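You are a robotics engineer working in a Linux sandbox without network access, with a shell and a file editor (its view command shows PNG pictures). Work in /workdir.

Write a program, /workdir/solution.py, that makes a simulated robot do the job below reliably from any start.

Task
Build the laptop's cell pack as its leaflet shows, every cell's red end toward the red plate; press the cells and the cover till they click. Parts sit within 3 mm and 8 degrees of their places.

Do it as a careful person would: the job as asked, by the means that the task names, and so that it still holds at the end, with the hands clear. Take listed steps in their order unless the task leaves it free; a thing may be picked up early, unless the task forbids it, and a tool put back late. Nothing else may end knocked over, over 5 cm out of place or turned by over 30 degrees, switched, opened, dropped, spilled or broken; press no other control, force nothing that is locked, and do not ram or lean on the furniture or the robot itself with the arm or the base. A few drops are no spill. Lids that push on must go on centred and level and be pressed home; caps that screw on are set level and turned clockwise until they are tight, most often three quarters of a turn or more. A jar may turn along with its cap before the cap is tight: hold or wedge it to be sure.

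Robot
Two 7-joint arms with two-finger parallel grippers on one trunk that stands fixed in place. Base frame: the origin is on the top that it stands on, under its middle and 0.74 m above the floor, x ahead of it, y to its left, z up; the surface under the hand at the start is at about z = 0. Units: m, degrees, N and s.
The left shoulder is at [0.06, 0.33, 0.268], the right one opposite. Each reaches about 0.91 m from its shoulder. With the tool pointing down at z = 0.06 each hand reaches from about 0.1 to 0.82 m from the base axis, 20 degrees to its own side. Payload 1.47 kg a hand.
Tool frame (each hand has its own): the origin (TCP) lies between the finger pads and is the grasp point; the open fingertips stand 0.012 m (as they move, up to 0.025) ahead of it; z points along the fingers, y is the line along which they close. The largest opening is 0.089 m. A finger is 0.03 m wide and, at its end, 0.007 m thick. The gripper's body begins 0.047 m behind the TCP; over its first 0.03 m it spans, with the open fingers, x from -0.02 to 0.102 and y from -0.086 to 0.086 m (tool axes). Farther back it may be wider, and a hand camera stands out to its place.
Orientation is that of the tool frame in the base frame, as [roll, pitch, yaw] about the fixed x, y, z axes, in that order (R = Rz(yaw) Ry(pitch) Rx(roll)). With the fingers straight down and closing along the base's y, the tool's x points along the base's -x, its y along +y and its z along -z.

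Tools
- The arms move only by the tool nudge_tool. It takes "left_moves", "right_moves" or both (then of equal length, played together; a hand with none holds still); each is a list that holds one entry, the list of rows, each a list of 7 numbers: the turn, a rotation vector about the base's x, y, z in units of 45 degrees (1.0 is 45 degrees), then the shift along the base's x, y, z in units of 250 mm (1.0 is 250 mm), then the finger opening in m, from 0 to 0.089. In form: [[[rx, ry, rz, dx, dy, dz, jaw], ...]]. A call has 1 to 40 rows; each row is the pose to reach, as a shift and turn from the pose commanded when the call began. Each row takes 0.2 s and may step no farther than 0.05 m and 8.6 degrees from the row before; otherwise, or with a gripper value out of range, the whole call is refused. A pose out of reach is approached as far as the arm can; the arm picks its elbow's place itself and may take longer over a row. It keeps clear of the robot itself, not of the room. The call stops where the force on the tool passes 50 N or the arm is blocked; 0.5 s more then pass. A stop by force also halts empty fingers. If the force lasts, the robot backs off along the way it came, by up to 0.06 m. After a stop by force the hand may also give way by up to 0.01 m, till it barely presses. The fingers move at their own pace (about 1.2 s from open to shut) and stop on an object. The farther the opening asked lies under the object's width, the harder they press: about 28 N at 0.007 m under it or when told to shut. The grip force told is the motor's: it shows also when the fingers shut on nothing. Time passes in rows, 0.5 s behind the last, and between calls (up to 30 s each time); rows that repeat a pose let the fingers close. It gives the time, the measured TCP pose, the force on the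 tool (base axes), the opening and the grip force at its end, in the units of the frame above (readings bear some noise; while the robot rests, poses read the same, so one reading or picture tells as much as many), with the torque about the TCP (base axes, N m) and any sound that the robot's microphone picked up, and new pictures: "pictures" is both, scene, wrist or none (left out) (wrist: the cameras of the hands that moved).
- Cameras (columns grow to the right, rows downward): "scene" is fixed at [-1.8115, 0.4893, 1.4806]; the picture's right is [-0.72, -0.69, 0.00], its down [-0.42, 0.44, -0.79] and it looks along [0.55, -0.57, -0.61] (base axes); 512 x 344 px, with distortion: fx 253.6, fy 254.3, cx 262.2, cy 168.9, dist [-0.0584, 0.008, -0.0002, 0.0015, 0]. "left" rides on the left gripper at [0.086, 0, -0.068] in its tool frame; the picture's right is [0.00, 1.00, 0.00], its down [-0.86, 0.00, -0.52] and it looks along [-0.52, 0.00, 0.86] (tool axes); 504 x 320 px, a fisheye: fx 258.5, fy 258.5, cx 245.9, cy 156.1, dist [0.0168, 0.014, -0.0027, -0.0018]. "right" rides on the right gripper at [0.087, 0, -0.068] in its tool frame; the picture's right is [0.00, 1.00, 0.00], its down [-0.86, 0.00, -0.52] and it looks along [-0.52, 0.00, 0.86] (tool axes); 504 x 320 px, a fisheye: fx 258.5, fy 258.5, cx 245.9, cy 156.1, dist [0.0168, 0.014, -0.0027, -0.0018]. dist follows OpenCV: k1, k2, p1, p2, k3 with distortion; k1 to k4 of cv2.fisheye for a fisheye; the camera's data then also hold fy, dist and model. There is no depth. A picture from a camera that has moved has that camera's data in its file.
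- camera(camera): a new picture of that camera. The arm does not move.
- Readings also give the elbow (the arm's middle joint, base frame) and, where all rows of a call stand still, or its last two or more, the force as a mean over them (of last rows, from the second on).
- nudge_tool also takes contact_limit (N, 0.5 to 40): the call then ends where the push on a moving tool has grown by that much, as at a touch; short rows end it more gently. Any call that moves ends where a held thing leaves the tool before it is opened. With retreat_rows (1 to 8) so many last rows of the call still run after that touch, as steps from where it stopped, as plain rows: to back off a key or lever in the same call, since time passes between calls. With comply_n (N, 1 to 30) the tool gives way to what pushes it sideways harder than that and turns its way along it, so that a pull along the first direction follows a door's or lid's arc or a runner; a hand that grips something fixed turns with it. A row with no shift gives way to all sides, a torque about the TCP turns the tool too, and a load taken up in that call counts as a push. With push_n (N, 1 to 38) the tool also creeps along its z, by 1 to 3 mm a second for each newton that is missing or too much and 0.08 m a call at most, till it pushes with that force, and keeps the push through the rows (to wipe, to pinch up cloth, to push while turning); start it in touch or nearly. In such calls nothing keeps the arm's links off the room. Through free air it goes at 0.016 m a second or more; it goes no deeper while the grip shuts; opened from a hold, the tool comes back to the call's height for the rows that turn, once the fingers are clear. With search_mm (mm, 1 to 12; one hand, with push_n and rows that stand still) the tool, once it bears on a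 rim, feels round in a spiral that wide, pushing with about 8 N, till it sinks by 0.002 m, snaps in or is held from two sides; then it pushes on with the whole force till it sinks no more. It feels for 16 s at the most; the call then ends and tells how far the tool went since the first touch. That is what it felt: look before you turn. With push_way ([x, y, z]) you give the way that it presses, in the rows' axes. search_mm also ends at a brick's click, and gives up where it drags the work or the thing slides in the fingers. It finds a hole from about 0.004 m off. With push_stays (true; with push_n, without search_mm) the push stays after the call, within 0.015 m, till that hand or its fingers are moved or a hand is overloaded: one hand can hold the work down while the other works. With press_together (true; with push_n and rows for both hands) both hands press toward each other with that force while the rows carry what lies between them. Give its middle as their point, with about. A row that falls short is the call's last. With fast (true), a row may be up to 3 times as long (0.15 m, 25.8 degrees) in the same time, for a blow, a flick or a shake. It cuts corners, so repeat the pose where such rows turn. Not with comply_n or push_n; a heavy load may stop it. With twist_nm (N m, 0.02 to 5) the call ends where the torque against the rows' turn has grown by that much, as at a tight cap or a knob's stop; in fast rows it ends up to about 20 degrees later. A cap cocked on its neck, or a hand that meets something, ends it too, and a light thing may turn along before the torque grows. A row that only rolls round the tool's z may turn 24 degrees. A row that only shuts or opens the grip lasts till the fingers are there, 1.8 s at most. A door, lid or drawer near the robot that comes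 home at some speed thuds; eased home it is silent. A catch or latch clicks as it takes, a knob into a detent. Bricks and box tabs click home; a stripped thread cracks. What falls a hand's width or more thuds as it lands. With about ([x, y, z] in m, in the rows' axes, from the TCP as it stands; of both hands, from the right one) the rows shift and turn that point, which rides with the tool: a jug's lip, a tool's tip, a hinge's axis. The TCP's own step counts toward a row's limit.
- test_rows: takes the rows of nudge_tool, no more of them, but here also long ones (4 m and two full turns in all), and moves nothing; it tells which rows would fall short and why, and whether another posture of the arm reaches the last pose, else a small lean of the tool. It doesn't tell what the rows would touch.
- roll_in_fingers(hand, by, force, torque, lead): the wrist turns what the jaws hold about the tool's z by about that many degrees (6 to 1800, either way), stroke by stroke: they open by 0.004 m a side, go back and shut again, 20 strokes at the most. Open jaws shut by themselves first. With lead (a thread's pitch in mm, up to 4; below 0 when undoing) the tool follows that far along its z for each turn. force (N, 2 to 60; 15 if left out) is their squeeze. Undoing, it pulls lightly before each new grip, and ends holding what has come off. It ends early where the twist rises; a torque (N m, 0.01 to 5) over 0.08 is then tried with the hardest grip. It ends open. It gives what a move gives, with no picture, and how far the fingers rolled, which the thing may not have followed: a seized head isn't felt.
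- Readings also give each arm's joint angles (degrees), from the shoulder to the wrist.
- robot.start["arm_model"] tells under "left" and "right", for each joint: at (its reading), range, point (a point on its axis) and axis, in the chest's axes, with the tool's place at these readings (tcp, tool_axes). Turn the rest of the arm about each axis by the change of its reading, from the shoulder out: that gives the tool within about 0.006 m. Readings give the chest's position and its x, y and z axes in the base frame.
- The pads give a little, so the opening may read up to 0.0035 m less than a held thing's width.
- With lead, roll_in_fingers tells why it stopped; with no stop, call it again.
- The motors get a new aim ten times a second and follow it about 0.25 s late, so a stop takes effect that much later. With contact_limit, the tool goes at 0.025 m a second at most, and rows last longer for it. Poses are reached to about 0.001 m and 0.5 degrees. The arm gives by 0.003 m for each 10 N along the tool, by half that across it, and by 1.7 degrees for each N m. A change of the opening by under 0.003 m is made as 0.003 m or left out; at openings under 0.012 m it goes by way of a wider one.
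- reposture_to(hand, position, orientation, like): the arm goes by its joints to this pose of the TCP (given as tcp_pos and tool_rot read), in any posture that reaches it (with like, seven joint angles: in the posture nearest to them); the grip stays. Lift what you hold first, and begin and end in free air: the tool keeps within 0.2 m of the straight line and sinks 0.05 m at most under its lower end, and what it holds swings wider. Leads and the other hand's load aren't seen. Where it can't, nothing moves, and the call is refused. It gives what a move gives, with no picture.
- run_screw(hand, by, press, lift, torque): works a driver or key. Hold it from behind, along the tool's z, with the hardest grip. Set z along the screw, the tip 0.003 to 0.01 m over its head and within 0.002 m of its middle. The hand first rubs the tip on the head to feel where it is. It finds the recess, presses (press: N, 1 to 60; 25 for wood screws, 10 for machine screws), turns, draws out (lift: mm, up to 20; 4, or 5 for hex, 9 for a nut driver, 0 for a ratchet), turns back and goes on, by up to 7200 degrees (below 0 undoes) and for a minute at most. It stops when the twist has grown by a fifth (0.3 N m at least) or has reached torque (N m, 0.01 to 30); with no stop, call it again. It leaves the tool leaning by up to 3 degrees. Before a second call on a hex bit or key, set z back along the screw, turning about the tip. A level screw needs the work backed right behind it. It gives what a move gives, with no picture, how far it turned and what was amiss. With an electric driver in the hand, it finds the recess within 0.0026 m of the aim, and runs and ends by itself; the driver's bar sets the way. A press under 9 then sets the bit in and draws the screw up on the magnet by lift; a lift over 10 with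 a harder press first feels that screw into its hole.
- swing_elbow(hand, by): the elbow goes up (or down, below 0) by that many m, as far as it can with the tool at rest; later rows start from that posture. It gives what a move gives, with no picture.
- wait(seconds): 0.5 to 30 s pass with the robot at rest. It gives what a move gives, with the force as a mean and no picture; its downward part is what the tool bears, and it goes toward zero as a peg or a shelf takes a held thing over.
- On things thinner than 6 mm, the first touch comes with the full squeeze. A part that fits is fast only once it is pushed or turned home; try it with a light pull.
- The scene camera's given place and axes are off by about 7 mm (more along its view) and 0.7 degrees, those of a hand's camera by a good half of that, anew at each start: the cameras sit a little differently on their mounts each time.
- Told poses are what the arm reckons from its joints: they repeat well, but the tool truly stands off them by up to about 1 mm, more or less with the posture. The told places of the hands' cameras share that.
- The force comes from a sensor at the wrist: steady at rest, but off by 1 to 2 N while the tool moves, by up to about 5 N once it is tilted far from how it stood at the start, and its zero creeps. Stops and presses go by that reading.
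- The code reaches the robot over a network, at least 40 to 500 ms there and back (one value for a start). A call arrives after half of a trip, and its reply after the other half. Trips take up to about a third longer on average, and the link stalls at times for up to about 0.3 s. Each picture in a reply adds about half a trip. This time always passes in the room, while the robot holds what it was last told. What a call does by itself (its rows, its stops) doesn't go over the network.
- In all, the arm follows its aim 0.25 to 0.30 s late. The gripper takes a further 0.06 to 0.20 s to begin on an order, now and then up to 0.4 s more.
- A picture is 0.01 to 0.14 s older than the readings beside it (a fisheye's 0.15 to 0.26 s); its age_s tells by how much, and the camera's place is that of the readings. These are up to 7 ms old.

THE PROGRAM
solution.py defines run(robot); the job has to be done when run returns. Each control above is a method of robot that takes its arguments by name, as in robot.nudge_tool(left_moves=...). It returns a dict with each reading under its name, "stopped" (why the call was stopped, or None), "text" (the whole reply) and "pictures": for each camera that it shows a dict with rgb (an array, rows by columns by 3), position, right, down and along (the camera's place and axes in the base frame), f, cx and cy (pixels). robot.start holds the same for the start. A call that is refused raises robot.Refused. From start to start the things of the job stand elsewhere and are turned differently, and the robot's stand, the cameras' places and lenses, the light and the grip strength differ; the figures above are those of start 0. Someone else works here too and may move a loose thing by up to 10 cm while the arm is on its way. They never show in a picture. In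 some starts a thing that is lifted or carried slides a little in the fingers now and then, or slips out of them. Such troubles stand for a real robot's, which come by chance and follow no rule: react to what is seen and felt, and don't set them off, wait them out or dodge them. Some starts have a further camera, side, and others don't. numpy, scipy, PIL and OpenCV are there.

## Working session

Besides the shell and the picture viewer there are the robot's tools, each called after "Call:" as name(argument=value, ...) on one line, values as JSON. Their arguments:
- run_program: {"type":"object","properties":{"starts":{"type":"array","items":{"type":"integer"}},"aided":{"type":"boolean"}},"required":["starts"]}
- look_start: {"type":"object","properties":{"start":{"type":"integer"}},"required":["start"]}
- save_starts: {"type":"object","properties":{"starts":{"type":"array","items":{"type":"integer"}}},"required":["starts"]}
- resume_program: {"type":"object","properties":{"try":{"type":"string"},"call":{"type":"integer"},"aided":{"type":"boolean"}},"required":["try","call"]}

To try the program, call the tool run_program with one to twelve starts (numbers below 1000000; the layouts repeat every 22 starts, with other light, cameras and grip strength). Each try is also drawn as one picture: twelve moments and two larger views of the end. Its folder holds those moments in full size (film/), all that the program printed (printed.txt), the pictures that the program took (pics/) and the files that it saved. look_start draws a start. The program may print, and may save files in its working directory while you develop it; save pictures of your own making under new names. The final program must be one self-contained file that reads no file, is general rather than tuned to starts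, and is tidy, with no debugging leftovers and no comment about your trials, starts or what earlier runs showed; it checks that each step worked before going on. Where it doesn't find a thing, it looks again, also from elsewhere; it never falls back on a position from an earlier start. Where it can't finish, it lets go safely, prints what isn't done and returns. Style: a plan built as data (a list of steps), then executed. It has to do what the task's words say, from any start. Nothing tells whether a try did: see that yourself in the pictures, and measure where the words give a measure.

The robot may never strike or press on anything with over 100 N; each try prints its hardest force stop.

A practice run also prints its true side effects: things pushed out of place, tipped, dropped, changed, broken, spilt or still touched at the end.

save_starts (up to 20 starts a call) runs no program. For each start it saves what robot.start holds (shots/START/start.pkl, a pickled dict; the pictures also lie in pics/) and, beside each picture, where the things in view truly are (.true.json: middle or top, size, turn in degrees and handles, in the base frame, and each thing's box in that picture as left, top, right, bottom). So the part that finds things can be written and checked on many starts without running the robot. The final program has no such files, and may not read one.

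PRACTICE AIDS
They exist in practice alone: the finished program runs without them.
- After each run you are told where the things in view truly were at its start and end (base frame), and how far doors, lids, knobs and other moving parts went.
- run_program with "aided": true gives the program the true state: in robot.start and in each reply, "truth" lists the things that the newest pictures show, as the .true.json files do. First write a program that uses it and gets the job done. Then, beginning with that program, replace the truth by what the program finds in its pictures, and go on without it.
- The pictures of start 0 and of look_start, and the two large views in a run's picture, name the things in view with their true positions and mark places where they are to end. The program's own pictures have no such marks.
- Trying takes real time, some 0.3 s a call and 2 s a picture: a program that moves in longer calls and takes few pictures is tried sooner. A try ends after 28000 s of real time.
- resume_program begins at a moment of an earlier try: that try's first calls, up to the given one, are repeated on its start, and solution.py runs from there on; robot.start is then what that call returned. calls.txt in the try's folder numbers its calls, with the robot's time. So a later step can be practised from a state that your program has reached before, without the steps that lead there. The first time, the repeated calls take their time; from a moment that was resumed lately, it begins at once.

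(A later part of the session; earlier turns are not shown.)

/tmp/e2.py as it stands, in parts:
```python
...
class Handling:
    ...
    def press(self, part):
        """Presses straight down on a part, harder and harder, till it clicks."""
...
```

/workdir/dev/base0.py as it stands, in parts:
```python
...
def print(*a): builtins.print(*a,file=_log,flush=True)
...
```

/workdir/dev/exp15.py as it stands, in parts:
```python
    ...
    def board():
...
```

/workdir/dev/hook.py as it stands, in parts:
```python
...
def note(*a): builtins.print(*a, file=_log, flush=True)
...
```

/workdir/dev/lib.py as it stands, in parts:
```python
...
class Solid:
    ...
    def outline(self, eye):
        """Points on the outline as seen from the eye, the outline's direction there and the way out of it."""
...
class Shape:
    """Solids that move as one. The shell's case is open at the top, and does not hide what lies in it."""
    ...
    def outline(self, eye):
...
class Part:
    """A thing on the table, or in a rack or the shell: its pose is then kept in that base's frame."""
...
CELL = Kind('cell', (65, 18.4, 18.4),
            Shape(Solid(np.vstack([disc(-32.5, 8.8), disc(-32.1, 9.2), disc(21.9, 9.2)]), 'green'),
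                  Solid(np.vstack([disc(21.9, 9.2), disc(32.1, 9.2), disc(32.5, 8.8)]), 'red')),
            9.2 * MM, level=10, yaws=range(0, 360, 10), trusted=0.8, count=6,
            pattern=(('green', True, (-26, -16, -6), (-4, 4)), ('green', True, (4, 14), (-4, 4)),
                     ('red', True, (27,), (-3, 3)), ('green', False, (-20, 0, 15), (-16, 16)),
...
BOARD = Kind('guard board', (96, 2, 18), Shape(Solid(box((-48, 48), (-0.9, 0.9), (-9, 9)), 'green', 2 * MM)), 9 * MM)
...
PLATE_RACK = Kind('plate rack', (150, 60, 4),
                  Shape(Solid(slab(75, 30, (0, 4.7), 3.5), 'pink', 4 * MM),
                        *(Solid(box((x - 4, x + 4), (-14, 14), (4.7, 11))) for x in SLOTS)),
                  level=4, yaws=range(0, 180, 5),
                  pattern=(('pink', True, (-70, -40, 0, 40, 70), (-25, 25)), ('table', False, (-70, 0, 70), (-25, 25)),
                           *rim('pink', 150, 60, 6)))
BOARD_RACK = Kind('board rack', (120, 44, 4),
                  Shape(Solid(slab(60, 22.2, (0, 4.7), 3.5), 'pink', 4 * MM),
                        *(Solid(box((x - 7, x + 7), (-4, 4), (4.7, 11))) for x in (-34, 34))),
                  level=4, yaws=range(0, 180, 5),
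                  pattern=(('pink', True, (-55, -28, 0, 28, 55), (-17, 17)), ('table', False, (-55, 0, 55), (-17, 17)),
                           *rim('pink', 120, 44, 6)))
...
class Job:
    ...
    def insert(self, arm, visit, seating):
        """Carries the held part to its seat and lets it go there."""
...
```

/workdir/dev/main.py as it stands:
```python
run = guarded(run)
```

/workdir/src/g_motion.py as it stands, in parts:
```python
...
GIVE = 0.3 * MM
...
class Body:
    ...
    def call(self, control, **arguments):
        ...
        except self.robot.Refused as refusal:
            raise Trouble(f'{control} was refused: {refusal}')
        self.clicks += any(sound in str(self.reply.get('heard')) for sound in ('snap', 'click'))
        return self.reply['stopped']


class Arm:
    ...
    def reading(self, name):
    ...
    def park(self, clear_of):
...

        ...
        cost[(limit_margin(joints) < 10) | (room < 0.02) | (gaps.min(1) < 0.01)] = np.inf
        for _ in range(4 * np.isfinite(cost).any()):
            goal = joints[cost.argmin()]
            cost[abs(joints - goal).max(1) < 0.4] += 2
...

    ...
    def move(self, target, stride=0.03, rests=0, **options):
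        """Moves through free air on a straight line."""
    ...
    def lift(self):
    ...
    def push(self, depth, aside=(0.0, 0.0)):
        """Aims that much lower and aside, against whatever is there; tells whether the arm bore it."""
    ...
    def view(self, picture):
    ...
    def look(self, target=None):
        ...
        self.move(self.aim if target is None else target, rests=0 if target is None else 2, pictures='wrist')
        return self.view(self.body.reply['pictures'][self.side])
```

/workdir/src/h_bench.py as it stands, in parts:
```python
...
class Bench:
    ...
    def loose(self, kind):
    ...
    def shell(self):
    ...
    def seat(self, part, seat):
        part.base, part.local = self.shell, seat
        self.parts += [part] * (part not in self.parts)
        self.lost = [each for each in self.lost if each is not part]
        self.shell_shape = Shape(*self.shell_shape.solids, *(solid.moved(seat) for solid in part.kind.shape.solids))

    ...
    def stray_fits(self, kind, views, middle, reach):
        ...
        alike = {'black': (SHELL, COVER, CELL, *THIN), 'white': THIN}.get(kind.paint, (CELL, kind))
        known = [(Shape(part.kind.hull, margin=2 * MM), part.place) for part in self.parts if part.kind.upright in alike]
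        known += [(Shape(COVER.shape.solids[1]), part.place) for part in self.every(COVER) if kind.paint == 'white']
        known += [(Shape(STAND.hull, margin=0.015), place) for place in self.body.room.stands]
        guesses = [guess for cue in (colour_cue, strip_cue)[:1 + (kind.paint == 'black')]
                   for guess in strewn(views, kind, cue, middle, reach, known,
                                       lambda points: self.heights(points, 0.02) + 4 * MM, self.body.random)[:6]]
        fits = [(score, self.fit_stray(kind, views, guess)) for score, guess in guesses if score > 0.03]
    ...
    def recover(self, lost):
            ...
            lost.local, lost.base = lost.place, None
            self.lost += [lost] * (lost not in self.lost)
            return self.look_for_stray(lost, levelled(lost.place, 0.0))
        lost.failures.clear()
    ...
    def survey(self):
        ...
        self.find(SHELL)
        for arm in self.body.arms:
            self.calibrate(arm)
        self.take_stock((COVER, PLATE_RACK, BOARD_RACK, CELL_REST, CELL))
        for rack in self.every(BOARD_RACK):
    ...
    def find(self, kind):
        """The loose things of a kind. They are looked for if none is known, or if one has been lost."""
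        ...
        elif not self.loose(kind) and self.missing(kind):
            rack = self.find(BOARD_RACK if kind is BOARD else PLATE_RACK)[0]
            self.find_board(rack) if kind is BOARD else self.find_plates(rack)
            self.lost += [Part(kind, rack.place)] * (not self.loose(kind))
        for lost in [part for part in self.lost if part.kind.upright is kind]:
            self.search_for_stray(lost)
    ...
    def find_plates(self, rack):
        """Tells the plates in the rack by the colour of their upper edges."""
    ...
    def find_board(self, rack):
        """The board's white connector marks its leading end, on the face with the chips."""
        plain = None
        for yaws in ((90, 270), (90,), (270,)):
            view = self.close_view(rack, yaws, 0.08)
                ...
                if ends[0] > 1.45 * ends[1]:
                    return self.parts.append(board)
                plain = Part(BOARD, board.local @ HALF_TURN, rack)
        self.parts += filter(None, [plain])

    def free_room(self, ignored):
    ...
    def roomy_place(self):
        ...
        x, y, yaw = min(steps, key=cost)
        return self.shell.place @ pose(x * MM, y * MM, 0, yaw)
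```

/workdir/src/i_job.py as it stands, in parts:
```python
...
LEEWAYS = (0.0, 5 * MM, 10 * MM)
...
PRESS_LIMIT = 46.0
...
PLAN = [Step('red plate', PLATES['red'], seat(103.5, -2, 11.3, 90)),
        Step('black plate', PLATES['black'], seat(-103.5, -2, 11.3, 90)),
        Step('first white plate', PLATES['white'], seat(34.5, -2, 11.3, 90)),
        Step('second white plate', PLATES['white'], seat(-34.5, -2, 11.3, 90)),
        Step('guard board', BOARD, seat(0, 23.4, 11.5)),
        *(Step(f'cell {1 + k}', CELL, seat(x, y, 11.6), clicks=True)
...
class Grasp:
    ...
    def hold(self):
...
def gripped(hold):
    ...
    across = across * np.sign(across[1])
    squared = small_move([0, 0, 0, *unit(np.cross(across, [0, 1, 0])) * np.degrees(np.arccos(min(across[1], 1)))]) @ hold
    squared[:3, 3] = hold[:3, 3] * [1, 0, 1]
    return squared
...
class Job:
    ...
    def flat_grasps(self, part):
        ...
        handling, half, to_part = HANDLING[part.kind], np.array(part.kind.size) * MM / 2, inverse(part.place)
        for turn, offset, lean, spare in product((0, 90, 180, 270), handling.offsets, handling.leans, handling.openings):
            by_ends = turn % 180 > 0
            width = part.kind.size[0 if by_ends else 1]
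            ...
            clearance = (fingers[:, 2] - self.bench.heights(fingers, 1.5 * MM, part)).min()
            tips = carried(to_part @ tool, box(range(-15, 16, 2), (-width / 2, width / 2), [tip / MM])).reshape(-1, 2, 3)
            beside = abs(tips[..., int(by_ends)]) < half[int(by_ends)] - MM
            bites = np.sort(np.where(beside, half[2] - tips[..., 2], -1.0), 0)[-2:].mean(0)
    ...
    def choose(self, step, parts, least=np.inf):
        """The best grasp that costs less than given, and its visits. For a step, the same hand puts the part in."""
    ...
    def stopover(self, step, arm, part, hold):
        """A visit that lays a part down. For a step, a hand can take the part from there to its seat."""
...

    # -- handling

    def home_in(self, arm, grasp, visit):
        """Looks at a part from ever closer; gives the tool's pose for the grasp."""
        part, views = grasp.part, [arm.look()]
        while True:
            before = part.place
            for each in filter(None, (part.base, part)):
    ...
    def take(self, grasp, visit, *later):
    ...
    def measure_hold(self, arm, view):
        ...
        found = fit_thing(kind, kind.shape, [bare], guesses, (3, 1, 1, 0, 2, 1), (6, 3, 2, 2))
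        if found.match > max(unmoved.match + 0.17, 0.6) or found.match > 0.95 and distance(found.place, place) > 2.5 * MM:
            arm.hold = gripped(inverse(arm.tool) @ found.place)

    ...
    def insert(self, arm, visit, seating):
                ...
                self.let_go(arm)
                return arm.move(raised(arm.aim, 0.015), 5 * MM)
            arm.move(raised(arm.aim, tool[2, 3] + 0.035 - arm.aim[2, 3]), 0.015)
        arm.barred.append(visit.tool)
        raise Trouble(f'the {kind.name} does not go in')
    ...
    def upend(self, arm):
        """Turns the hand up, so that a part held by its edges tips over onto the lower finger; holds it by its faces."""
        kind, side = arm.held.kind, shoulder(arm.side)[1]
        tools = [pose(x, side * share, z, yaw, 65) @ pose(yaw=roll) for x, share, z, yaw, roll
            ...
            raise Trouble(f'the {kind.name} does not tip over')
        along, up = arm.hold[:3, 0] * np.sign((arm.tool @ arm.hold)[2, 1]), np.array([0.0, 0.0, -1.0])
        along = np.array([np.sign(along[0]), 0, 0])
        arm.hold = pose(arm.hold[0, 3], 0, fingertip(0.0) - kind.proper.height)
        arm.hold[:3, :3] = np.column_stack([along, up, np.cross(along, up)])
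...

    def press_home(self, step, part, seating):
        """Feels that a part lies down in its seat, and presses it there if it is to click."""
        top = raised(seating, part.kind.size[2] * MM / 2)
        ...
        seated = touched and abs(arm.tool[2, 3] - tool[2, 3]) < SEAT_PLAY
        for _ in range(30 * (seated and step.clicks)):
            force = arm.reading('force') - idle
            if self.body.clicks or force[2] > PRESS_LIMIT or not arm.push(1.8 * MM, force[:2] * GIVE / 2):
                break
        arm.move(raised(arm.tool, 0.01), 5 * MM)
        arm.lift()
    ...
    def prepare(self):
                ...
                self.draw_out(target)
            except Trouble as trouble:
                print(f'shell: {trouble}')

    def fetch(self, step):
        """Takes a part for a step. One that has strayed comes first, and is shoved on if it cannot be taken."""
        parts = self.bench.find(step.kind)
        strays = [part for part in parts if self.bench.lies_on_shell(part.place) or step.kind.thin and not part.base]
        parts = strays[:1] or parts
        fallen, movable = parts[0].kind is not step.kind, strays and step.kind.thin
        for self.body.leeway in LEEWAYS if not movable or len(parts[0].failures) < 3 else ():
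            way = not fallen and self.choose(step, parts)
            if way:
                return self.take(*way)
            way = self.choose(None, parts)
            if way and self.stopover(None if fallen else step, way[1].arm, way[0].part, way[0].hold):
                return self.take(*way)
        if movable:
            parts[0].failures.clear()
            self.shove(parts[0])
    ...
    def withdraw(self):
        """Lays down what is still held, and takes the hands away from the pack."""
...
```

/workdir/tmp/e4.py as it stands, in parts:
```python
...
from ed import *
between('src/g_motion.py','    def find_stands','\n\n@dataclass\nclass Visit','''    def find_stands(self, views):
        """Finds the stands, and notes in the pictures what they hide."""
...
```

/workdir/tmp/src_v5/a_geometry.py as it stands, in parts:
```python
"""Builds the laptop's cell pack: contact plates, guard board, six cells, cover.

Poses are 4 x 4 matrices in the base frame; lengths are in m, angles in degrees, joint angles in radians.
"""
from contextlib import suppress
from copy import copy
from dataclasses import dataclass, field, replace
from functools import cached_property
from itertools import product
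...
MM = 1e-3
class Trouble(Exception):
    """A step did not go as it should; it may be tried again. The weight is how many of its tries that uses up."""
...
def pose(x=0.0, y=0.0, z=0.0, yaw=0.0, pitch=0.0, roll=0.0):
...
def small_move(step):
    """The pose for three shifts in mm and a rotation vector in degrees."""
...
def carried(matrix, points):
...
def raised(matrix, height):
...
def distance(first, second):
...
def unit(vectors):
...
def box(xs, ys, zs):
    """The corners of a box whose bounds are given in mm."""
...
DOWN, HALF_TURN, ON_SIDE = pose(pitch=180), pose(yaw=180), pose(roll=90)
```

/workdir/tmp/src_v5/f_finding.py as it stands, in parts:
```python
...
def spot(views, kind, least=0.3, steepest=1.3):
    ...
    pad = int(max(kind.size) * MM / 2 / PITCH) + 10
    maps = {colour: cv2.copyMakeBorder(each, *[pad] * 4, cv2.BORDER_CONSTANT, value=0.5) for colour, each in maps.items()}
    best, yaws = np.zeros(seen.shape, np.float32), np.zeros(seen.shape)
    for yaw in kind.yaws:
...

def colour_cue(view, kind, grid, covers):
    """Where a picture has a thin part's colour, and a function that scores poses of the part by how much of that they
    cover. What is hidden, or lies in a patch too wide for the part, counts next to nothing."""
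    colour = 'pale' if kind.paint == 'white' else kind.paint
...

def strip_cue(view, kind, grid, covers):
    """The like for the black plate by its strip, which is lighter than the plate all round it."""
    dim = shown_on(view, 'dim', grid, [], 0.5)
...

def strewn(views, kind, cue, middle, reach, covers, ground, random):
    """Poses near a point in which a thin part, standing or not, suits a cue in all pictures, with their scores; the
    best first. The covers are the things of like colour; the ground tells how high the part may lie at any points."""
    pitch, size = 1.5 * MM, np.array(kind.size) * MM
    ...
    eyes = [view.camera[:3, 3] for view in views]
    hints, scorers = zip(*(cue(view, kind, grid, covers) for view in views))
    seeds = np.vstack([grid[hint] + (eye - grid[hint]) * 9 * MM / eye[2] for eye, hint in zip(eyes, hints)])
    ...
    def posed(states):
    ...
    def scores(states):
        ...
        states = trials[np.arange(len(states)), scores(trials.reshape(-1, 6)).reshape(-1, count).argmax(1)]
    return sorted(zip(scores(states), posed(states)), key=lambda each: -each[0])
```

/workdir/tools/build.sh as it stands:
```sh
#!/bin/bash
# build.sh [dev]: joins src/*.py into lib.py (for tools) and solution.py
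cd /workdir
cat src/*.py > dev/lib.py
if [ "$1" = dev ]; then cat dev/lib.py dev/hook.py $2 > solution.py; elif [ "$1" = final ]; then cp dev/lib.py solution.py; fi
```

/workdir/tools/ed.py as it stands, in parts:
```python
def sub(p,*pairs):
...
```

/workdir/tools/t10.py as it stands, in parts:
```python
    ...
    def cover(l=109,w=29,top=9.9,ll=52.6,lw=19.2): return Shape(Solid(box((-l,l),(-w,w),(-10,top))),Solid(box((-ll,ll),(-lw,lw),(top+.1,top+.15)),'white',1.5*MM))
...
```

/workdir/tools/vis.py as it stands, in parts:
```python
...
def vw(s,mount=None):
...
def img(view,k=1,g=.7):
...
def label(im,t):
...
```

```bash
cd /workdir; sed -n 478,484p runs/046_start43/log.txt | cut -c1-200; cat tools/vis.py | head -70
```

```text
  #311 t548 nud r d[ 0.05 -0.16 -1.8 ] r0.0 n3 -> [257.8 -69.4  45.4] g0.0 F[ 0.1 -1.3  7. ]  
  #312 t549 nud r d[ 0.01 -0.21 -1.8 ] r0.0 n3 -> [257.8 -69.4  45.3] g0.0 F[-0.6 -3.4 12.2] snap 
  #313 t551 nud r d[ 0.02  0.6  15.1 ] r0.1 n4 -> [256.6 -69.9  55.2] g0.0 F[0.3 0.3 0.1]  
  #314 t552 nud r d[ 0.   0.  44.8] r0.0 n2 -> [256.9 -69.6 100.9] g0.0 F[0.1 0.2 0.4]  
== STEP cell 6 cpu 44
 take cell (117.2 -236.3 9.2|-38.2) left grasp (-19.4 10.0 25.9|-180.0) lean -20 -18 open 27 cost 11.2 4.2 ['1.1']
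  #315 t556 rep r J[ 42 -27 -17 122 -13  79 -52] off 2 -> [ 412.9 -224.2  351.6] g0.0 F[0.2 0.2 0. ]  
import sys; sys.path.insert(0,'/workdir/dev')
from lib import *
import pickle,glob,time
np.set_printoptions(precision=2,suppress=True,linewidth=170)
def tool_of(p,r):
    m=np.eye(4); m[:3,:3]=Rotation.from_euler('xyz',r,degrees=True).as_matrix(); m[:3,3]=p; return m
def he_mount(x):
    m=CAMERA_MOUNT@small_move([0,0,0,*x[3:6]]); m[:3,3]+=np.array(x[:3])*MM; return m
def ps(m): return '(%.1f %.1f %.1f|%.1f)' % (*m[:3, 3] * 1e3, heading(m))
def shots(r): return pickle.load(open(glob.glob(f'/workdir/runs/*{r}/shots.pkl')[-1] if '_' in r else r,'rb'))
def vw(s,mount=None):
    pic={**s['pic'],'rgb':cv2.imdecode(s['pic']['rgb'],1)}
    v=View(pic,s['tool'],s['mount'] if mount is None else mount,[(hand_shape(s['gap']),s['tool'])]); v.s=s; return v
def tpose(t): return pose(*t['centre'],yaw=t['yaw'])
def img(view,k=1,g=.7):
    return cv2.resize((255*np.clip(view.rgb[...,::-1]/255,0,1)**g).astype(np.uint8),None,fx=k,fy=k,interpolation=cv2.INTER_CUBIC if k>=1 else cv2.INTER_AREA)
def draw(view,items,k=2,crop=None,g=.7,rot=True):
    im=img(view,k,g); allp=[]
    for shape,place,covers in items:
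        e=find_edges(view,shape,place,2,covers); px=view.pixels(carried(place,e.points)); m=e.misses(place); allp.append(px)
        for p,c,d in zip(px,e.clear,m):
            cv2.circle(im,tuple(int(round(v*16)) for v in (p+.5)*k-.5),14,(0,255,255) if c and abs(d)<1 else (255,0,255),-1,cv2.LINE_AA,4)
    if crop:
        p=np.vstack(allp); c=(p.min(0)+p.max(0))/2*k if len(p) else np.zeros(2)
        im=cv2.getRectSubPix(im,crop,(float(round(c[0])),float(round(c[1]))))
    return im[::-1,::-1].copy() if rot else im
def grid(ims,cols,f='/workdir/tmp/m.png'):
    h=max(i.shape[0] for i in ims); w=max(i.shape[1] for i in ims); M=np.zeros((-(-len(ims)//cols)*h,cols*w,3),np.uint8)
    for k,i in enumerate(ims): M[k//cols*h:k//cols*h+i.shape[0],k%cols*w:k%cols*w+i.shape[1]]=i
    cv2.imwrite(f,M)
def label(im,t):
    im=np.ascontiguousarray(im); cv2.putText(im,t,(3,14),0,.45,(0,0,0),3); cv2.putText(im,t,(3,14),0,.45,(255,255,255),1); return im
```

```bash
cd /workdir; cat > tmp/v1.py <<'E'
import sys; sys.path.insert(0,'/workdir/tools')
from vis import *
S=shots('046_start43')
ims=[]
for n in (77,78,79,84):
    s=S[n]; v=vw(s)
    items=[(CELL.shape,s['tool']@s['hold'],())] if s['held'] else []
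    ims.append(label(draw(v,items,k=1.5,rot=False) if items else img(v,1.5),str(n)))
    if s['held']:
        print(n, ps(s['tool']@s['hold']), [ (t['centre'],t['yaw'],t['tilt']) for t in s['truth'] if 'lithium' in t['name'] and t['centre'][2]>0.03])
grid(ims,2)
E
python3 tmp/v1.py
```

```text
78 (271.3 -137.0 92.7|102.2) [([0.269, -0.137, 0.093], 106.0, 9)]
79 (273.1 -139.3 57.0|102.9) [([0.272, -0.144, 0.058], 107.0, 9)]
84 (272.7 -138.5 57.5|102.8) [([0.271, -0.14, 0.057], 106.0, 9)]
```

View /workdir/tmp/m.png

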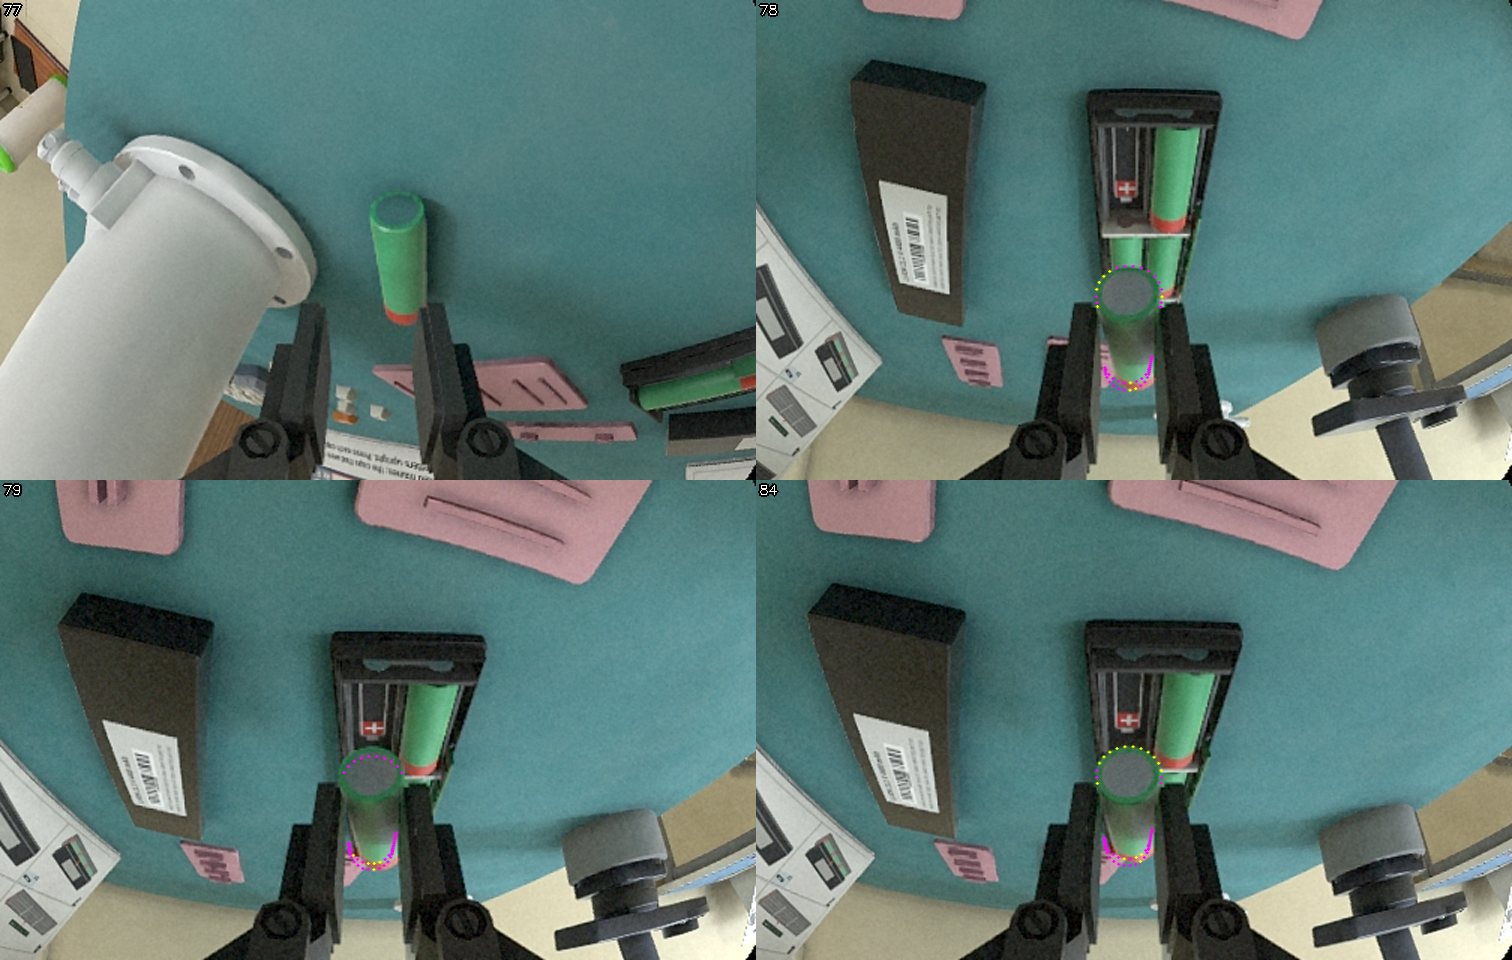

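```bash
cd /workdir; cp -r src tmp/src_v6; cat tools/ed.py; awk 'length>120{print FILENAME": "FNR": "length}' src/*.py
cat > tools/unused.py <<'E'
import ast,re,sys
src=open(sys.argv[1] if len(sys.argv)>1 else '/workdir/dev/lib.py').read(); t=ast.parse(src)
names=set()
for n in ast.walk(t):
    if isinstance(n,(ast.FunctionDef,ast.ClassDef)): names.add(n.name)
    if isinstance(n,ast.Name) and isinstance(n.ctx,ast.Store): names.add(n.id)
    if isinstance(n,ast.alias): names.add(n.asname or n.name)
    if isinstance(n,ast.Attribute) and isinstance(n.ctx,ast.Store): names.add(n.attr)
    if isinstance(n,ast.AnnAssign): names.add(n.target.id)
loads={n.id for n in ast.walk(t) if isinstance(n,ast.Name) and isinstance(n.ctx,ast.Load)}|{n.attr for n in ast.walk(t) if isinstance(n,ast.Attribute) and isinstance(n.ctx,ast.Load)}
print('unused globally:',sorted(names-loads))
for f in ast.walk(t):
    if isinstance(f,ast.FunctionDef):
        st={n.id for n in ast.walk(f) if isinstance(n,ast.Name) and isinstance(n.ctx,ast.Store)}|{a.arg for a in f.args.args}
        ld={n.id for n in ast.walk(f) if isinstance(n,ast.Name) and isinstance(n.ctx,ast.Load)}
        u=st-ld-{'_','self'}
        if u: print(f.name,f.lineno,u)
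import builtins
alld=names|{a.arg for f in ast.walk(t) if isinstance(f,(ast.FunctionDef,ast.Lambda)) for a in f.args.args+f.args.kwonlyargs+[x for x in (f.args.vararg,f.args.kwarg) if x]}|{h.name for h in ast.walk(t) if isinstance(h,ast.ExceptHandler)}|set(dir(builtins))
print('undefined:',{n.id for n in ast.walk(t) if isinstance(n,ast.Name)}-alld)
print('long:',[i+1 for i,l in enumerate(src.split('\n')) if len(l)>120],'blank3:',len(re.findall(r'\n\n\n\n',src)))
E
python3 tools/unused.py
```

```text
def sub(p,*pairs):
    s=open(p).read()
    for a,b in zip(pairs[::2],pairs[1::2]):
        assert s.count(a)==1,(p,a,s.count(a)); s=s.replace(a,b)
    open(p,'w').write(s)
def between(p,a,b,new):
    s=open(p).read(); i=s.index(a); j=s.index(b,i) if b else len(s); open(p,'w').write(s[:i]+new+s[j:])
src/f_finding.py: 29: 122
src/h_bench.py: 210: 121
src/i_job.py: 92: 121
src/i_job.py: 178: 121
src/i_job.py: 188: 121
src/i_job.py: 359: 122
src/i_job.py: 441: 121
unused globally: ['_', 'run']
strip_cue 764 {'covers', 'kind'}
undefined: set()
long: [719, 1399, 1763, 1849, 1859, 2030, 2112] blank3: 0
```

```bash
cd /workdir; cat > tmp/e1.py <<'E'
import sys; sys.path.insert(0,'/workdir/tools')
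from ed import *
sub('src/a_geometry.py',
'''"""Builds the laptop's cell pack: contact plates, guard board, six cells, cover.

''','''"""Builds the laptop's cell pack: contact plates, guard board, six cells, cover.

PLAN lists the steps in the leaflet's order. The hands' cameras are calibrated on the table's things, and each thing
is found by its colours and then measured by fitting its outline. A step takes its part with whichever arm suits,
looks again at part and shell from close by, lowers the part by touch, feels that it lies in its seat and, for the
cells and the cover, presses till the click is heard. What has been moved or has slipped is looked for and taken anew.

''')
sub('src/f_finding.py',
'''    maps = {colour: cv2.copyMakeBorder(each, *[pad] * 4, cv2.BORDER_CONSTANT, value=0.5) for colour, each in maps.items()}
''','''    maps = {colour: np.pad(each, pad, constant_values=0.5) for colour, each in maps.items()}
''',
'''def strip_cue(view, kind, grid, covers):
    """The like for the black plate by its strip, which is lighter than the plate all round it."""''',
'''def strip_cue(view, grid):
    """The like for the black plate by its strip, which is lighter than the plate all round it."""''',
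'''def strewn(views, kind, cue, middle, reach, covers, ground, random):
    """Poses near a point in which a thin part, standing or not, suits a cue in all pictures, with their scores; the
    best first. The covers are the things of like colour; the ground tells how high the part may lie at any points."""''',
'''def strewn(views, kind, cue, middle, reach, ground, random):
    """Poses near a point in which a thin part, standing or not, suits a cue in all pictures, with their scores; the
    best first. The ground tells how high the part may lie at any points."""''',
'(cue(view, kind, grid, covers) for view in views)','(cue(view, grid) for view in views)',
'''def colour_cue(view, kind, grid, covers):
    """Where a picture has a thin part's colour, and a function that scores poses of the part by how much of that they
    cover. What is hidden, or lies in a patch too wide for the part, counts next to nothing."""''',
'''def colour_cue(kind, covers, view, grid):
    """Where a picture has a thin part's colour, and a function that scores poses of the part by how much of that they
    cover. What lies behind the covers, or in a patch too wide for the part, counts next to nothing."""''',
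'''    return sorted(zip(scores(states), posed(states)), key=lambda each: -each[0])

''','''    return sorted(zip(scores(states), posed(states)), key=lambda each: -each[0])


''')
sub('src/a_geometry.py','from functools import cached_property','from functools import cached_property, partial')
sub('src/h_bench.py',
'''        known = [(Shape(part.kind.hull, margin=2 * MM), part.place) for part in self.parts if part.kind.upright in alike]
''','''        known = [(Shape(part.kind.hull, margin=2 * MM), part.place)
                 for part in self.parts if part.kind.upright in alike]
''',
'''        guesses = [guess for cue in (colour_cue, strip_cue)[:1 + (kind.paint == 'black')]
                   for guess in strewn(views, kind, cue, middle, reach, known,
''','''        cues = [partial(colour_cue, kind, known)] + ([strip_cue] if kind.paint == 'black' else [])
        guesses = [guess for cue in cues
                   for guess in strewn(views, kind, cue, middle, reach,
''',
'''        self.parts += [part] * (part not in self.parts)
''','''        if part not in self.parts:
            self.parts.append(part)
''',
'''            self.lost += [lost] * (lost not in self.lost)
''','''            if lost not in self.lost:
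                self.lost.append(lost)
''',
'''            rack = self.find(BOARD_RACK if kind is BOARD else PLATE_RACK)[0]
            self.find_board(rack) if kind is BOARD else self.find_plates(rack)
            self.lost += [Part(kind, rack.place)] * (not self.loose(kind))
''','''            rack_kind, read_rack = (BOARD_RACK, self.find_board) if kind is BOARD else (PLATE_RACK, self.find_plates)
            rack = self.find(rack_kind)[0]
            read_rack(rack)
            if not self.loose(kind):
                self.lost.append(Part(kind, rack.place))
''',
'''        plain = None
        for yaws in ((90, 270), (90,), (270,)):''','''        found = None
        for yaws in ((90, 270), (90,), (270,)):''',
'''                    return self.parts.append(board)
                plain = Part(BOARD, board.local @ HALF_TURN, rack)
        self.parts += filter(None, [plain])
''','''                    found = board
                    break
                found = Part(BOARD, board.local @ HALF_TURN, rack)
        if found:
            self.parts.append(found)
''',
'''        return self.shell.place @ pose(x * MM, y * MM, 0, yaw)

''','''        return self.shell.place @ pose(x * MM, y * MM, 0, yaw)


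''')
sub('src/g_motion.py',
'''        for _ in range(4 * np.isfinite(cost).any()):
''','''        for _ in range(4 if np.isfinite(cost).any() else 0):
''',
'''        return self.view(self.body.reply['pictures'][self.side])

''','''        return self.view(self.body.reply['pictures'][self.side])


''',
'''            raise Trouble(f'{control} was refused: {refusal}')
''','''            raise Trouble(f'{control} was refused: {refusal}') from refusal
''')
sub('src/i_job.py',
'''    squared = small_move([0, 0, 0, *unit(np.cross(across, [0, 1, 0])) * np.degrees(np.arccos(min(across[1], 1)))]) @ hold
''','''    turn = unit(np.cross(across, [0, 1, 0])) * np.degrees(np.arccos(min(across[1], 1)))
    squared = small_move([0, 0, 0, *turn]) @ hold
''',
'''        for turn, offset, lean, spare in product((0, 90, 180, 270), handling.offsets, handling.leans, handling.openings):
''','''        ways = product((0, 90, 180, 270), handling.offsets, handling.leans, handling.openings)
        for turn, offset, lean, spare in ways:
''',
'''            tips = carried(to_part @ tool, box(range(-15, 16, 2), (-width / 2, width / 2), [tip / MM])).reshape(-1, 2, 3)
''','''            edges = box(range(-15, 16, 2), (-width / 2, width / 2), [tip / MM])
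            tips = carried(to_part @ tool, edges).reshape(-1, 2, 3)
''',
'''        if found.match > max(unmoved.match + 0.17, 0.6) or found.match > 0.95 and distance(found.place, place) > 2.5 * MM:
''','''        plainly_moved = found.match > 0.95 and distance(found.place, place) > 2.5 * MM
        if plainly_moved or found.match > max(unmoved.match + 0.17, 0.6):
''',
'''        """Turns the hand up, so that a part held by its edges tips over onto the lower finger; holds it by its faces."""
''','''        """Turns the hand up, so that a part held by its edges tips onto the lower finger; holds it by its faces."""
''',
'''        along, up = arm.hold[:3, 0] * np.sign((arm.tool @ arm.hold)[2, 1]), np.array([0.0, 0.0, -1.0])
        along = np.array([np.sign(along[0]), 0, 0])
''','''        along, up = [np.sign(arm.hold[0, 0] * (arm.tool @ arm.hold)[2, 1]), 0, 0], [0, 0, -1]
''',
'''                return arm.move(raised(arm.aim, 0.015), 5 * MM)
''','''                arm.move(raised(arm.aim, 0.015), 5 * MM)
                return
''',
'''        for _ in range(30 * (seated and step.clicks)):
            force = arm.reading('force') - idle
            if self.body.clicks or force[2] > PRESS_LIMIT or not arm.push(1.8 * MM, force[:2] * GIVE / 2):
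                break
''','''        if seated and step.clicks:
            self.press(arm, idle)
''',
'''    def press_home(self, step, part, seating):
''','''    def press(self, arm, idle):
        """Presses straight down, harder and harder, till there is a click."""
        for _ in range(30):
            force = arm.reading('force') - idle
            if self.body.clicks or force[2] > PRESS_LIMIT or not arm.push(1.8 * MM, force[:2] * GIVE / 2):
                return

    def press_home(self, step, part, seating):
''',
'''                print(f'shell: {trouble}')
''','''                print(f'shell: {trouble}')
                self.lift_hands()
''',
'''        for arm in self.body.arms:
            arm.lift()
        for (cost, local), arm in product(sorted(''','''        self.lift_hands()
        for (cost, local), arm in product(sorted(''',
'''    # -- handling

''','''    # -- handling

    def lift_hands(self):
        for arm in self.body.arms:
            arm.lift()

''',
'''        fallen, movable = parts[0].kind is not step.kind, strays and step.kind.thin
        for self.body.leeway in LEEWAYS if not movable or len(parts[0].failures) < 3 else ():
            way = not fallen and self.choose(step, parts)
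            if way:
                return self.take(*way)
            way = self.choose(None, parts)
            if way and self.stopover(None if fallen else step, way[1].arm, way[0].part, way[0].hold):
                return self.take(*way)
        if movable:
''','''        movable = strays and step.kind.thin
        way = None if movable and len(parts[0].failures) >= 3 else self.way_to_take(step, parts)
        if way:
            self.take(*way)
            return
        if movable:
''',
'''    # -- handling

    def lift_hands''','''    def way_to_take(self, step, parts):
        """A grasp and its visits that lead to the seat, or else to a stopover; with ever less room if need be."""
        fallen = parts[0].kind is not step.kind
        for leeway in LEEWAYS:
            self.body.leeway = leeway
            way = None if fallen else self.choose(step, parts)
            if way:
                return way
            way = self.choose(None, parts)
            if way and self.stopover(None if fallen else step, way[1].arm, way[0].part, way[0].hold):
                return way
        return None

    # -- handling

    def lift_hands''',
'''    except Trouble as trouble:
        print(trouble)
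    finally:
        job.withdraw()
        print('Not done: ' + ', '.join(step.name for step in steps) if steps else 'The pack is built.')
''','''    except Exception as error:
        print(f'Stopping: {error!r}')
    job.withdraw()
    print('Not done: ' + ', '.join(step.name for step in steps) if steps else 'The pack is built.')
''')
E
python3 tmp/e1.py && tools/build.sh && python3 tools/unused.py; grep -n "def sf\|strip_cue\|colour_cue\|strewn" dev/hook.py tools/*.py | head
```

```text
unused globally: ['_', 'run']
undefined: set()
long: [] blank3: 2
dev/hook.py:104:def sf(self, kind, views, middle, reach):
```

```bash
cd /workdir; python3 - <<'E'
import glob,re
fs=sorted(glob.glob('src/*.py'))
for k,f in enumerate(fs):
    s=open(f).read().strip('\n')+('\n' if k==len(fs)-1 else '\n\n\n')
    s=re.sub(r'\n{4,}','\n\n\n',s)
    open(f,'w').write(s)
E
cat >> dev/hook.py <<'E'
def traced(name):
    f = getattr(Job, name)
    def g(self, *a):
        try: return f(self, *a)
        except Trouble: raise
        except Exception: note('!! CRASH', traceback.format_exc()); raise
    setattr(Job, name, g)
traced('prepare'); traced('carry_out')
E
tools/build.sh dev dev/main.py; python3 tools/unused.py; python3 -c "
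import sys; sys.path.insert(0,'dev'); import lib; print(len(lib.PLAN))"; cat dev/exp12.py; ls tools
```

```text
unused globally: ['_', 'run']
undefined: set()
long: [] blank3: 0
12

# drops each thin part once on purpose
_insert = Job.insert; DROPPED = set(); RNG = [None]
def insert(self, arm, put, seating):
    if TAG[0] in DROPPED or arm.held.kind not in THIN: return _insert(self, arm, put, seating)
    DROPPED.add(TAG[0]); rng = RNG[0]; mode = rng.integers(4)
    if mode in (1, 3):
        arm.other.park(put.balls())
        f = rng.uniform(.1, .7) if mode == 1 else rng.uniform(.7, .95)
        arm.travel(arm.joints + f * (put.way[-1] - arm.joints))
    elif mode == 2: arm.go_above(put)
    arm.move(raised(arm.aim, -rng.uniform(0, .035) * (mode in (0, 2))) @ pose(*rng.uniform(-.004, .004, 2), 0, 0, *rng.uniform(-9, 9, 2)))
    note('!! DROP', TAG[0], mode, ps(arm.tool)); arm.grip(.013); arm.grip(0.0); self.check_grip(arm)
Job.insert = insert
_run = run
def main(robot):
    RNG[0] = np.random.default_rng(SEED + int(abs(robot.start['left_tcp_pos'][0]) * 1e5)); del PLAN[5:]
    _run(robot)
SEED = 2
run = guarded(main)
b0.py
b1.py
build.sh
c0.py
c1.py
c2.py
c3.py
c4.py
col0.py
dump.py
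ed.py
f0.py
feas.py
g0.py
g1.py
h0.py
h1.py
h2.py
h3.py
k0.py
k1.py
k2.py
k3.py
lay.py
lg.sh
ls.py
mk13.py
mont.py
p0.py
r0.py
r1.py
r2.py
r3.py
rep.sh
rp.py
see.py
sh.py
t0.py
t1.py
t10.py
t11.py
t2.py
t3.py
t4.py
t5.py
t6.py
t6s.py
t7.py
t8.py
t9.py
unused.py
v0.py
v1.py
v2.py
v3.py
v4.py
vis.py
```

```bash
cd /workdir; tools/build.sh dev dev/exp12.py
```

```text
(no output)
```

Call:
run_program(starts=[3,9,13], aided=true)

```text
start 3: the program ran to its end; ended at 2610 s after 1011 calls; force stops 0; side effects: none; picture: runs/047_start3/film.png
truly, at the start (base frame, m): lower battery shell middle [0.164, 0.032, 0.006], turned -114.0 degrees; black contact plate middle [0.373, 0.241, 0.014], turned -71.0 degrees; white contact plate middle [0.348, 0.317, 0.014], turned -71.0 degrees; white contact plate middle [0.386, 0.203, 0.014], turned -71.0 degrees; red contact plate middle [0.361, 0.279, 0.014], turned -71.0 degrees; green guard board middle [0.427, -0.135, 0.014], turned -90.0 degrees; green lithium cell middle [0.232, 0.372, 0.009], turned -26.0 degrees; green lithium cell middle [0.493, 0.265, 0.009], turned 88.0 degrees; green lithium cell middle [0.436, 0.004, 0.009], turned -153.0 degrees; green lithium cell middle [0.154, -0.186, 0.009], turned 16.0 degrees; green lithium cell middle [0.421, -0.312, 0.009], turned -95.0 degrees; green lithium cell middle [0.35, -0.202, 0.009], turned -20.0 degrees; battery cover middle [0.311, 0.039, 0.01], turned -88.0 degrees; battery leaflet middle [0.612, -0.089, 0.133], turned -94.0 degrees; pink plate rack middle [0.367, 0.26, 0.006], turned -71.0 degrees; pink board rack middle [0.427, -0.135, 0.006], turned -90.0 degrees
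truly, at the end (base frame, m): lower battery shell middle [0.162, 0.035, 0.006], turned -114.0 degrees; black contact plate middle [0.202, 0.13, 0.011], turned -113.0 degrees; white contact plate middle [0.174, 0.067, 0.011], turned 66.0 degrees; red contact plate middle [0.12, -0.06, 0.011], turned 66.0 degrees; green guard board middle [0.229, 0.351, 0.001], turned -19.0 degrees; green lithium cell middle [0.234, 0.375, 0.009], turned -26.0 degrees; green lithium cell middle [0.493, 0.265, 0.009], turned 88.0 degrees; green lithium cell middle [0.436, 0.004, 0.009], turned -153.0 degrees; green lithium cell middle [0.154, -0.186, 0.009], turned 16.0 degrees; green lithium cell middle [0.421, -0.312, 0.009], turned -95.0 degrees; green lithium cell middle [0.35, -0.202, 0.009], turned -20.0 degrees; battery cover middle [0.311, 0.039, 0.01], turned -88.0 degrees
red plate: the red plate has slipped out
black plate: the black plate has slipped out
first white plate: the white plate has slipped out
second white plate: the white plate has slipped out
guard board: the guard board has slipped out
guard board: the guard board could not be taken where it was
guard board: the guard board could not be taken where it was
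guard board: the guard board could not be taken where it was
guard board: the guard board could not be taken where it was
guard board: the left arm was stopped on its way: stopped (left hand): the held thing left the tool; the commanded pose is now the measured one
guard board: the left arm does not get to its posture
guard board: the right arm does not get to its posture
guard board: the left arm does not get to its posture
guard board: the right arm does not get to its posture
guard board: the guard board could not be taken where it was
guard board: the guard board could not be taken where it was
guard board: the guard board could not be taken where it was
guard board: the guard board could not be taken where it was
guard board: the guard board could not be taken where it was
guard board: the guard board could not be taken where it was
guard board: the guard board could not be taken where it was
guard board: the guard board could not be taken where it was
guard board: the guard board could not be taken where it was
guard board: the guard board could not be taken where it was
guard board: the guard board could not be taken where it was
guard board: the guard board could not be taken where it was
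guard board: the guard board could not be taken where it was
guard board: the guard board could not be taken where it was
guard board: the guard board could not be taken where it was
guard board: the guard board could not be taken where it was
guard board: the guard board could not be taken where it was
guard board: the guard board could not be taken where it was
guard board: the guard board could not be taken where it was
guard board: the guard board could not be taken where it was
Not done: guard board

start 9: the program ran to its end; ended at 2437 s after 1223 calls; force stops 0; side effects: pack link b on the floor; pack link b does not stay where it was left; picture: runs/047_start9/film.png
truly, at the start (base frame, m): lower battery shell middle [0.254, -0.062, 0.006], turned -93.0 degrees; black contact plate middle [0.38, 0.133, 0.014], turned -91.0 degrees; white contact plate middle [0.381, 0.213, 0.014], turned -91.0 degrees; white contact plate middle [0.379, 0.093, 0.014], turned -91.0 degrees; red contact plate middle [0.38, 0.173, 0.014], turned -91.0 degrees; green guard board middle [0.352, -0.307, 0.014], turned -92.0 degrees; green lithium cell middle [0.306, 0.298, 0.009], turned -33.0 degrees; green lithium cell middle [0.468, 0.298, 0.009], turned -52.0 degrees; green lithium cell middle [0.153, 0.108, 0.009], turned -59.0 degrees; green lithium cell middle [0.109, -0.191, 0.009], turned -115.0 degrees; green lithium cell middle [0.174, -0.209, 0.009], turned -56.0 degrees; green lithium cell middle [0.226, -0.36, 0.014], turned -84.0 degrees; battery cover middle [0.361, -0.071, 0.01], turned -91.0 degrees; pink plate rack middle [0.38, 0.153, 0.006], turned -91.0 degrees; battery leaflet middle [0.61, -0.02, 0.133], turned -71.0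 degrees; pink board rack middle [0.352, -0.307, 0.006], turned -92.0 degrees
truly, at the end (base frame, m): lower battery shell middle [0.251, -0.061, 0.006], turned -92.0 degrees; black contact plate middle [0.258, 0.042, 0.011], turned -93.0 degrees; white contact plate middle [0.248, -0.095, 0.011], turned -92.0 degrees; red contact plate middle [0.245, -0.164, 0.011], turned 88.0 degrees; green guard board middle [0.352, -0.307, 0.014], turned -92.0 degrees; green lithium cell middle [0.306, 0.298, 0.009], turned -33.0 degrees; green lithium cell middle [0.468, 0.298, 0.009], turned -52.0 degrees; green lithium cell middle [0.153, 0.108, 0.009], turned -59.0 degrees; green lithium cell middle [0.109, -0.191, 0.009], turned -115.0 degrees; green lithium cell middle [0.174, -0.209, 0.009], turned -56.0 degrees; green lithium cell middle [0.226, -0.36, 0.014], turned -84.0 degrees; battery cover middle [0.361, -0.071, 0.01], turned -91.0 degrees; pink board rack middle [0.352, -0.307, 0.006], turned -92.0 degrees; pink cell rest middle [0.262, -0.288, 0.004], turned -95.0 degrees; letter y keycap middle [0.326, -0.452, 0.006], turned 80.0 degrees; letter m keycap middle [0.274, -0.452, 0.006], turned -105.0 degrees
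red plate: the red plate has slipped out
red plate: the left hand was stopped in row 2 (left hand): the held thing left the tool; the commanded pose is now the measured one
red plate: the left hand was stopped in row 2 (left hand): the held thing left the tool; the commanded pose is now the measured one
black plate: the black plate has slipped out
first white plate: the white plate has slipped out
first white plate: the fingers do not get down beside the white plate
first white plate: the fingers do not get down beside the white plate
first white plate: the fingers do not get down beside the white plate
first white plate: the white plate could not be taken where it was
first white plate: the white plate is not between the fingers
second white plate: no white plate was found
second white plate: no white plate was found
second white plate: the white plate could not be taken where it was
second white plate: the white plate could not be taken where it was
second white plate: the white plate could not be taken where it was
second white plate: no white plate was found
Not done: second white plate, guard board

start 13: the program ran to its end; ended at 1460 s after 604 calls; force stops 0; side effects: none; picture: runs/047_start13/film.png
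truly, at the start (base frame, m): lower battery shell middle [0.22, 0.342, 0.006], turned -76.0 degrees; black contact plate middle [0.351, 0.524, 0.014], turned -91.0 degrees; white contact plate middle [0.353, 0.604, 0.014], turned -91.0 degrees; white contact plate middle [0.35, 0.484, 0.014], turned -91.0 degrees; red contact plate middle [0.352, 0.564, 0.014], turned -91.0 degrees; green guard board middle [0.403, 0.091, 0.014], turned -118.0 degrees; green lithium cell middle [0.082, 0.596, 0.009], turned -22.0 degrees; green lithium cell middle [0.165, 0.502, 0.009], turned 143.0 degrees; green lithium cell middle [0.464, 0.508, 0.009], turned -131.0 degrees; green lithium cell middle [0.098, 0.187, 0.009], turned 0.0 degrees; green lithium cell middle [0.146, 0.094, 0.009], turned 106.0 degrees; green lithium cell middle [0.447, 0.223, 0.009], turned 142.0 degrees; battery cover middle [0.349, 0.283, 0.01], turned -88.0 degrees; pink board rack middle [0.403, 0.091, 0.006], turned -118.0 degrees; battery leaflet middle [0.624, 0.227, 0.133], turned -87.0 degrees; letter y keycap middle [0.326, -0.052, 0.006], turned 80.0 degrees
truly, at the end (base frame, m): lower battery shell middle [0.251, 0.344, 0.006], turned -83.0 degrees; black contact plate middle [0.236, 0.447, 0.011], turned -82.0 degrees; white contact plate middle [0.245, 0.378, 0.011], turned -83.0 degrees; white contact plate middle [0.253, 0.31, 0.011], turned -83.0 degrees; red contact plate middle [0.262, 0.241, 0.011], turned -83.0 degrees; green guard board middle [0.275, 0.347, 0.012], turned -82.0 degrees; green lithium cell middle [0.082, 0.596, 0.009], turned -22.0 degrees; green lithium cell middle [0.165, 0.502, 0.009], turned 143.0 degrees; green lithium cell middle [0.463, 0.509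, 0.009], turned -131.0 degrees; green lithium cell middle [0.098, 0.187, 0.009], turned 0.0 degrees; green lithium cell middle [0.146, 0.094, 0.009], turned 106.0 degrees; green lithium cell middle [0.447, 0.223, 0.009], turned 142.0 degrees; battery cover middle [0.349, 0.283, 0.01], turned -88.0 degrees; pink cell rest middle [0.26, 0.546, 0.004], turned -93.0 degrees; pink plate rack middle [0.352, 0.545, 0.006], turned -91.0 degrees
shell: the shell is not where it was
red plate: the red plate has slipped out
red plate: the fingers do not get down beside the red plate
red plate: the fingers do not get down beside the red plate
red plate: the fingers do not get down beside the red plate
red plate: the red plate could not be taken where it was
black plate: the black plate has slipped out
first white plate: the white plate has slipped out
second white plate: the white plate has slipped out
guard board: the guard board has slipped out
guard board: the guard board could not be taken where it was
guard board: the fingers do not get down beside the guard board
guard board: the fingers do not get down beside the guard board
The pack is built.
```

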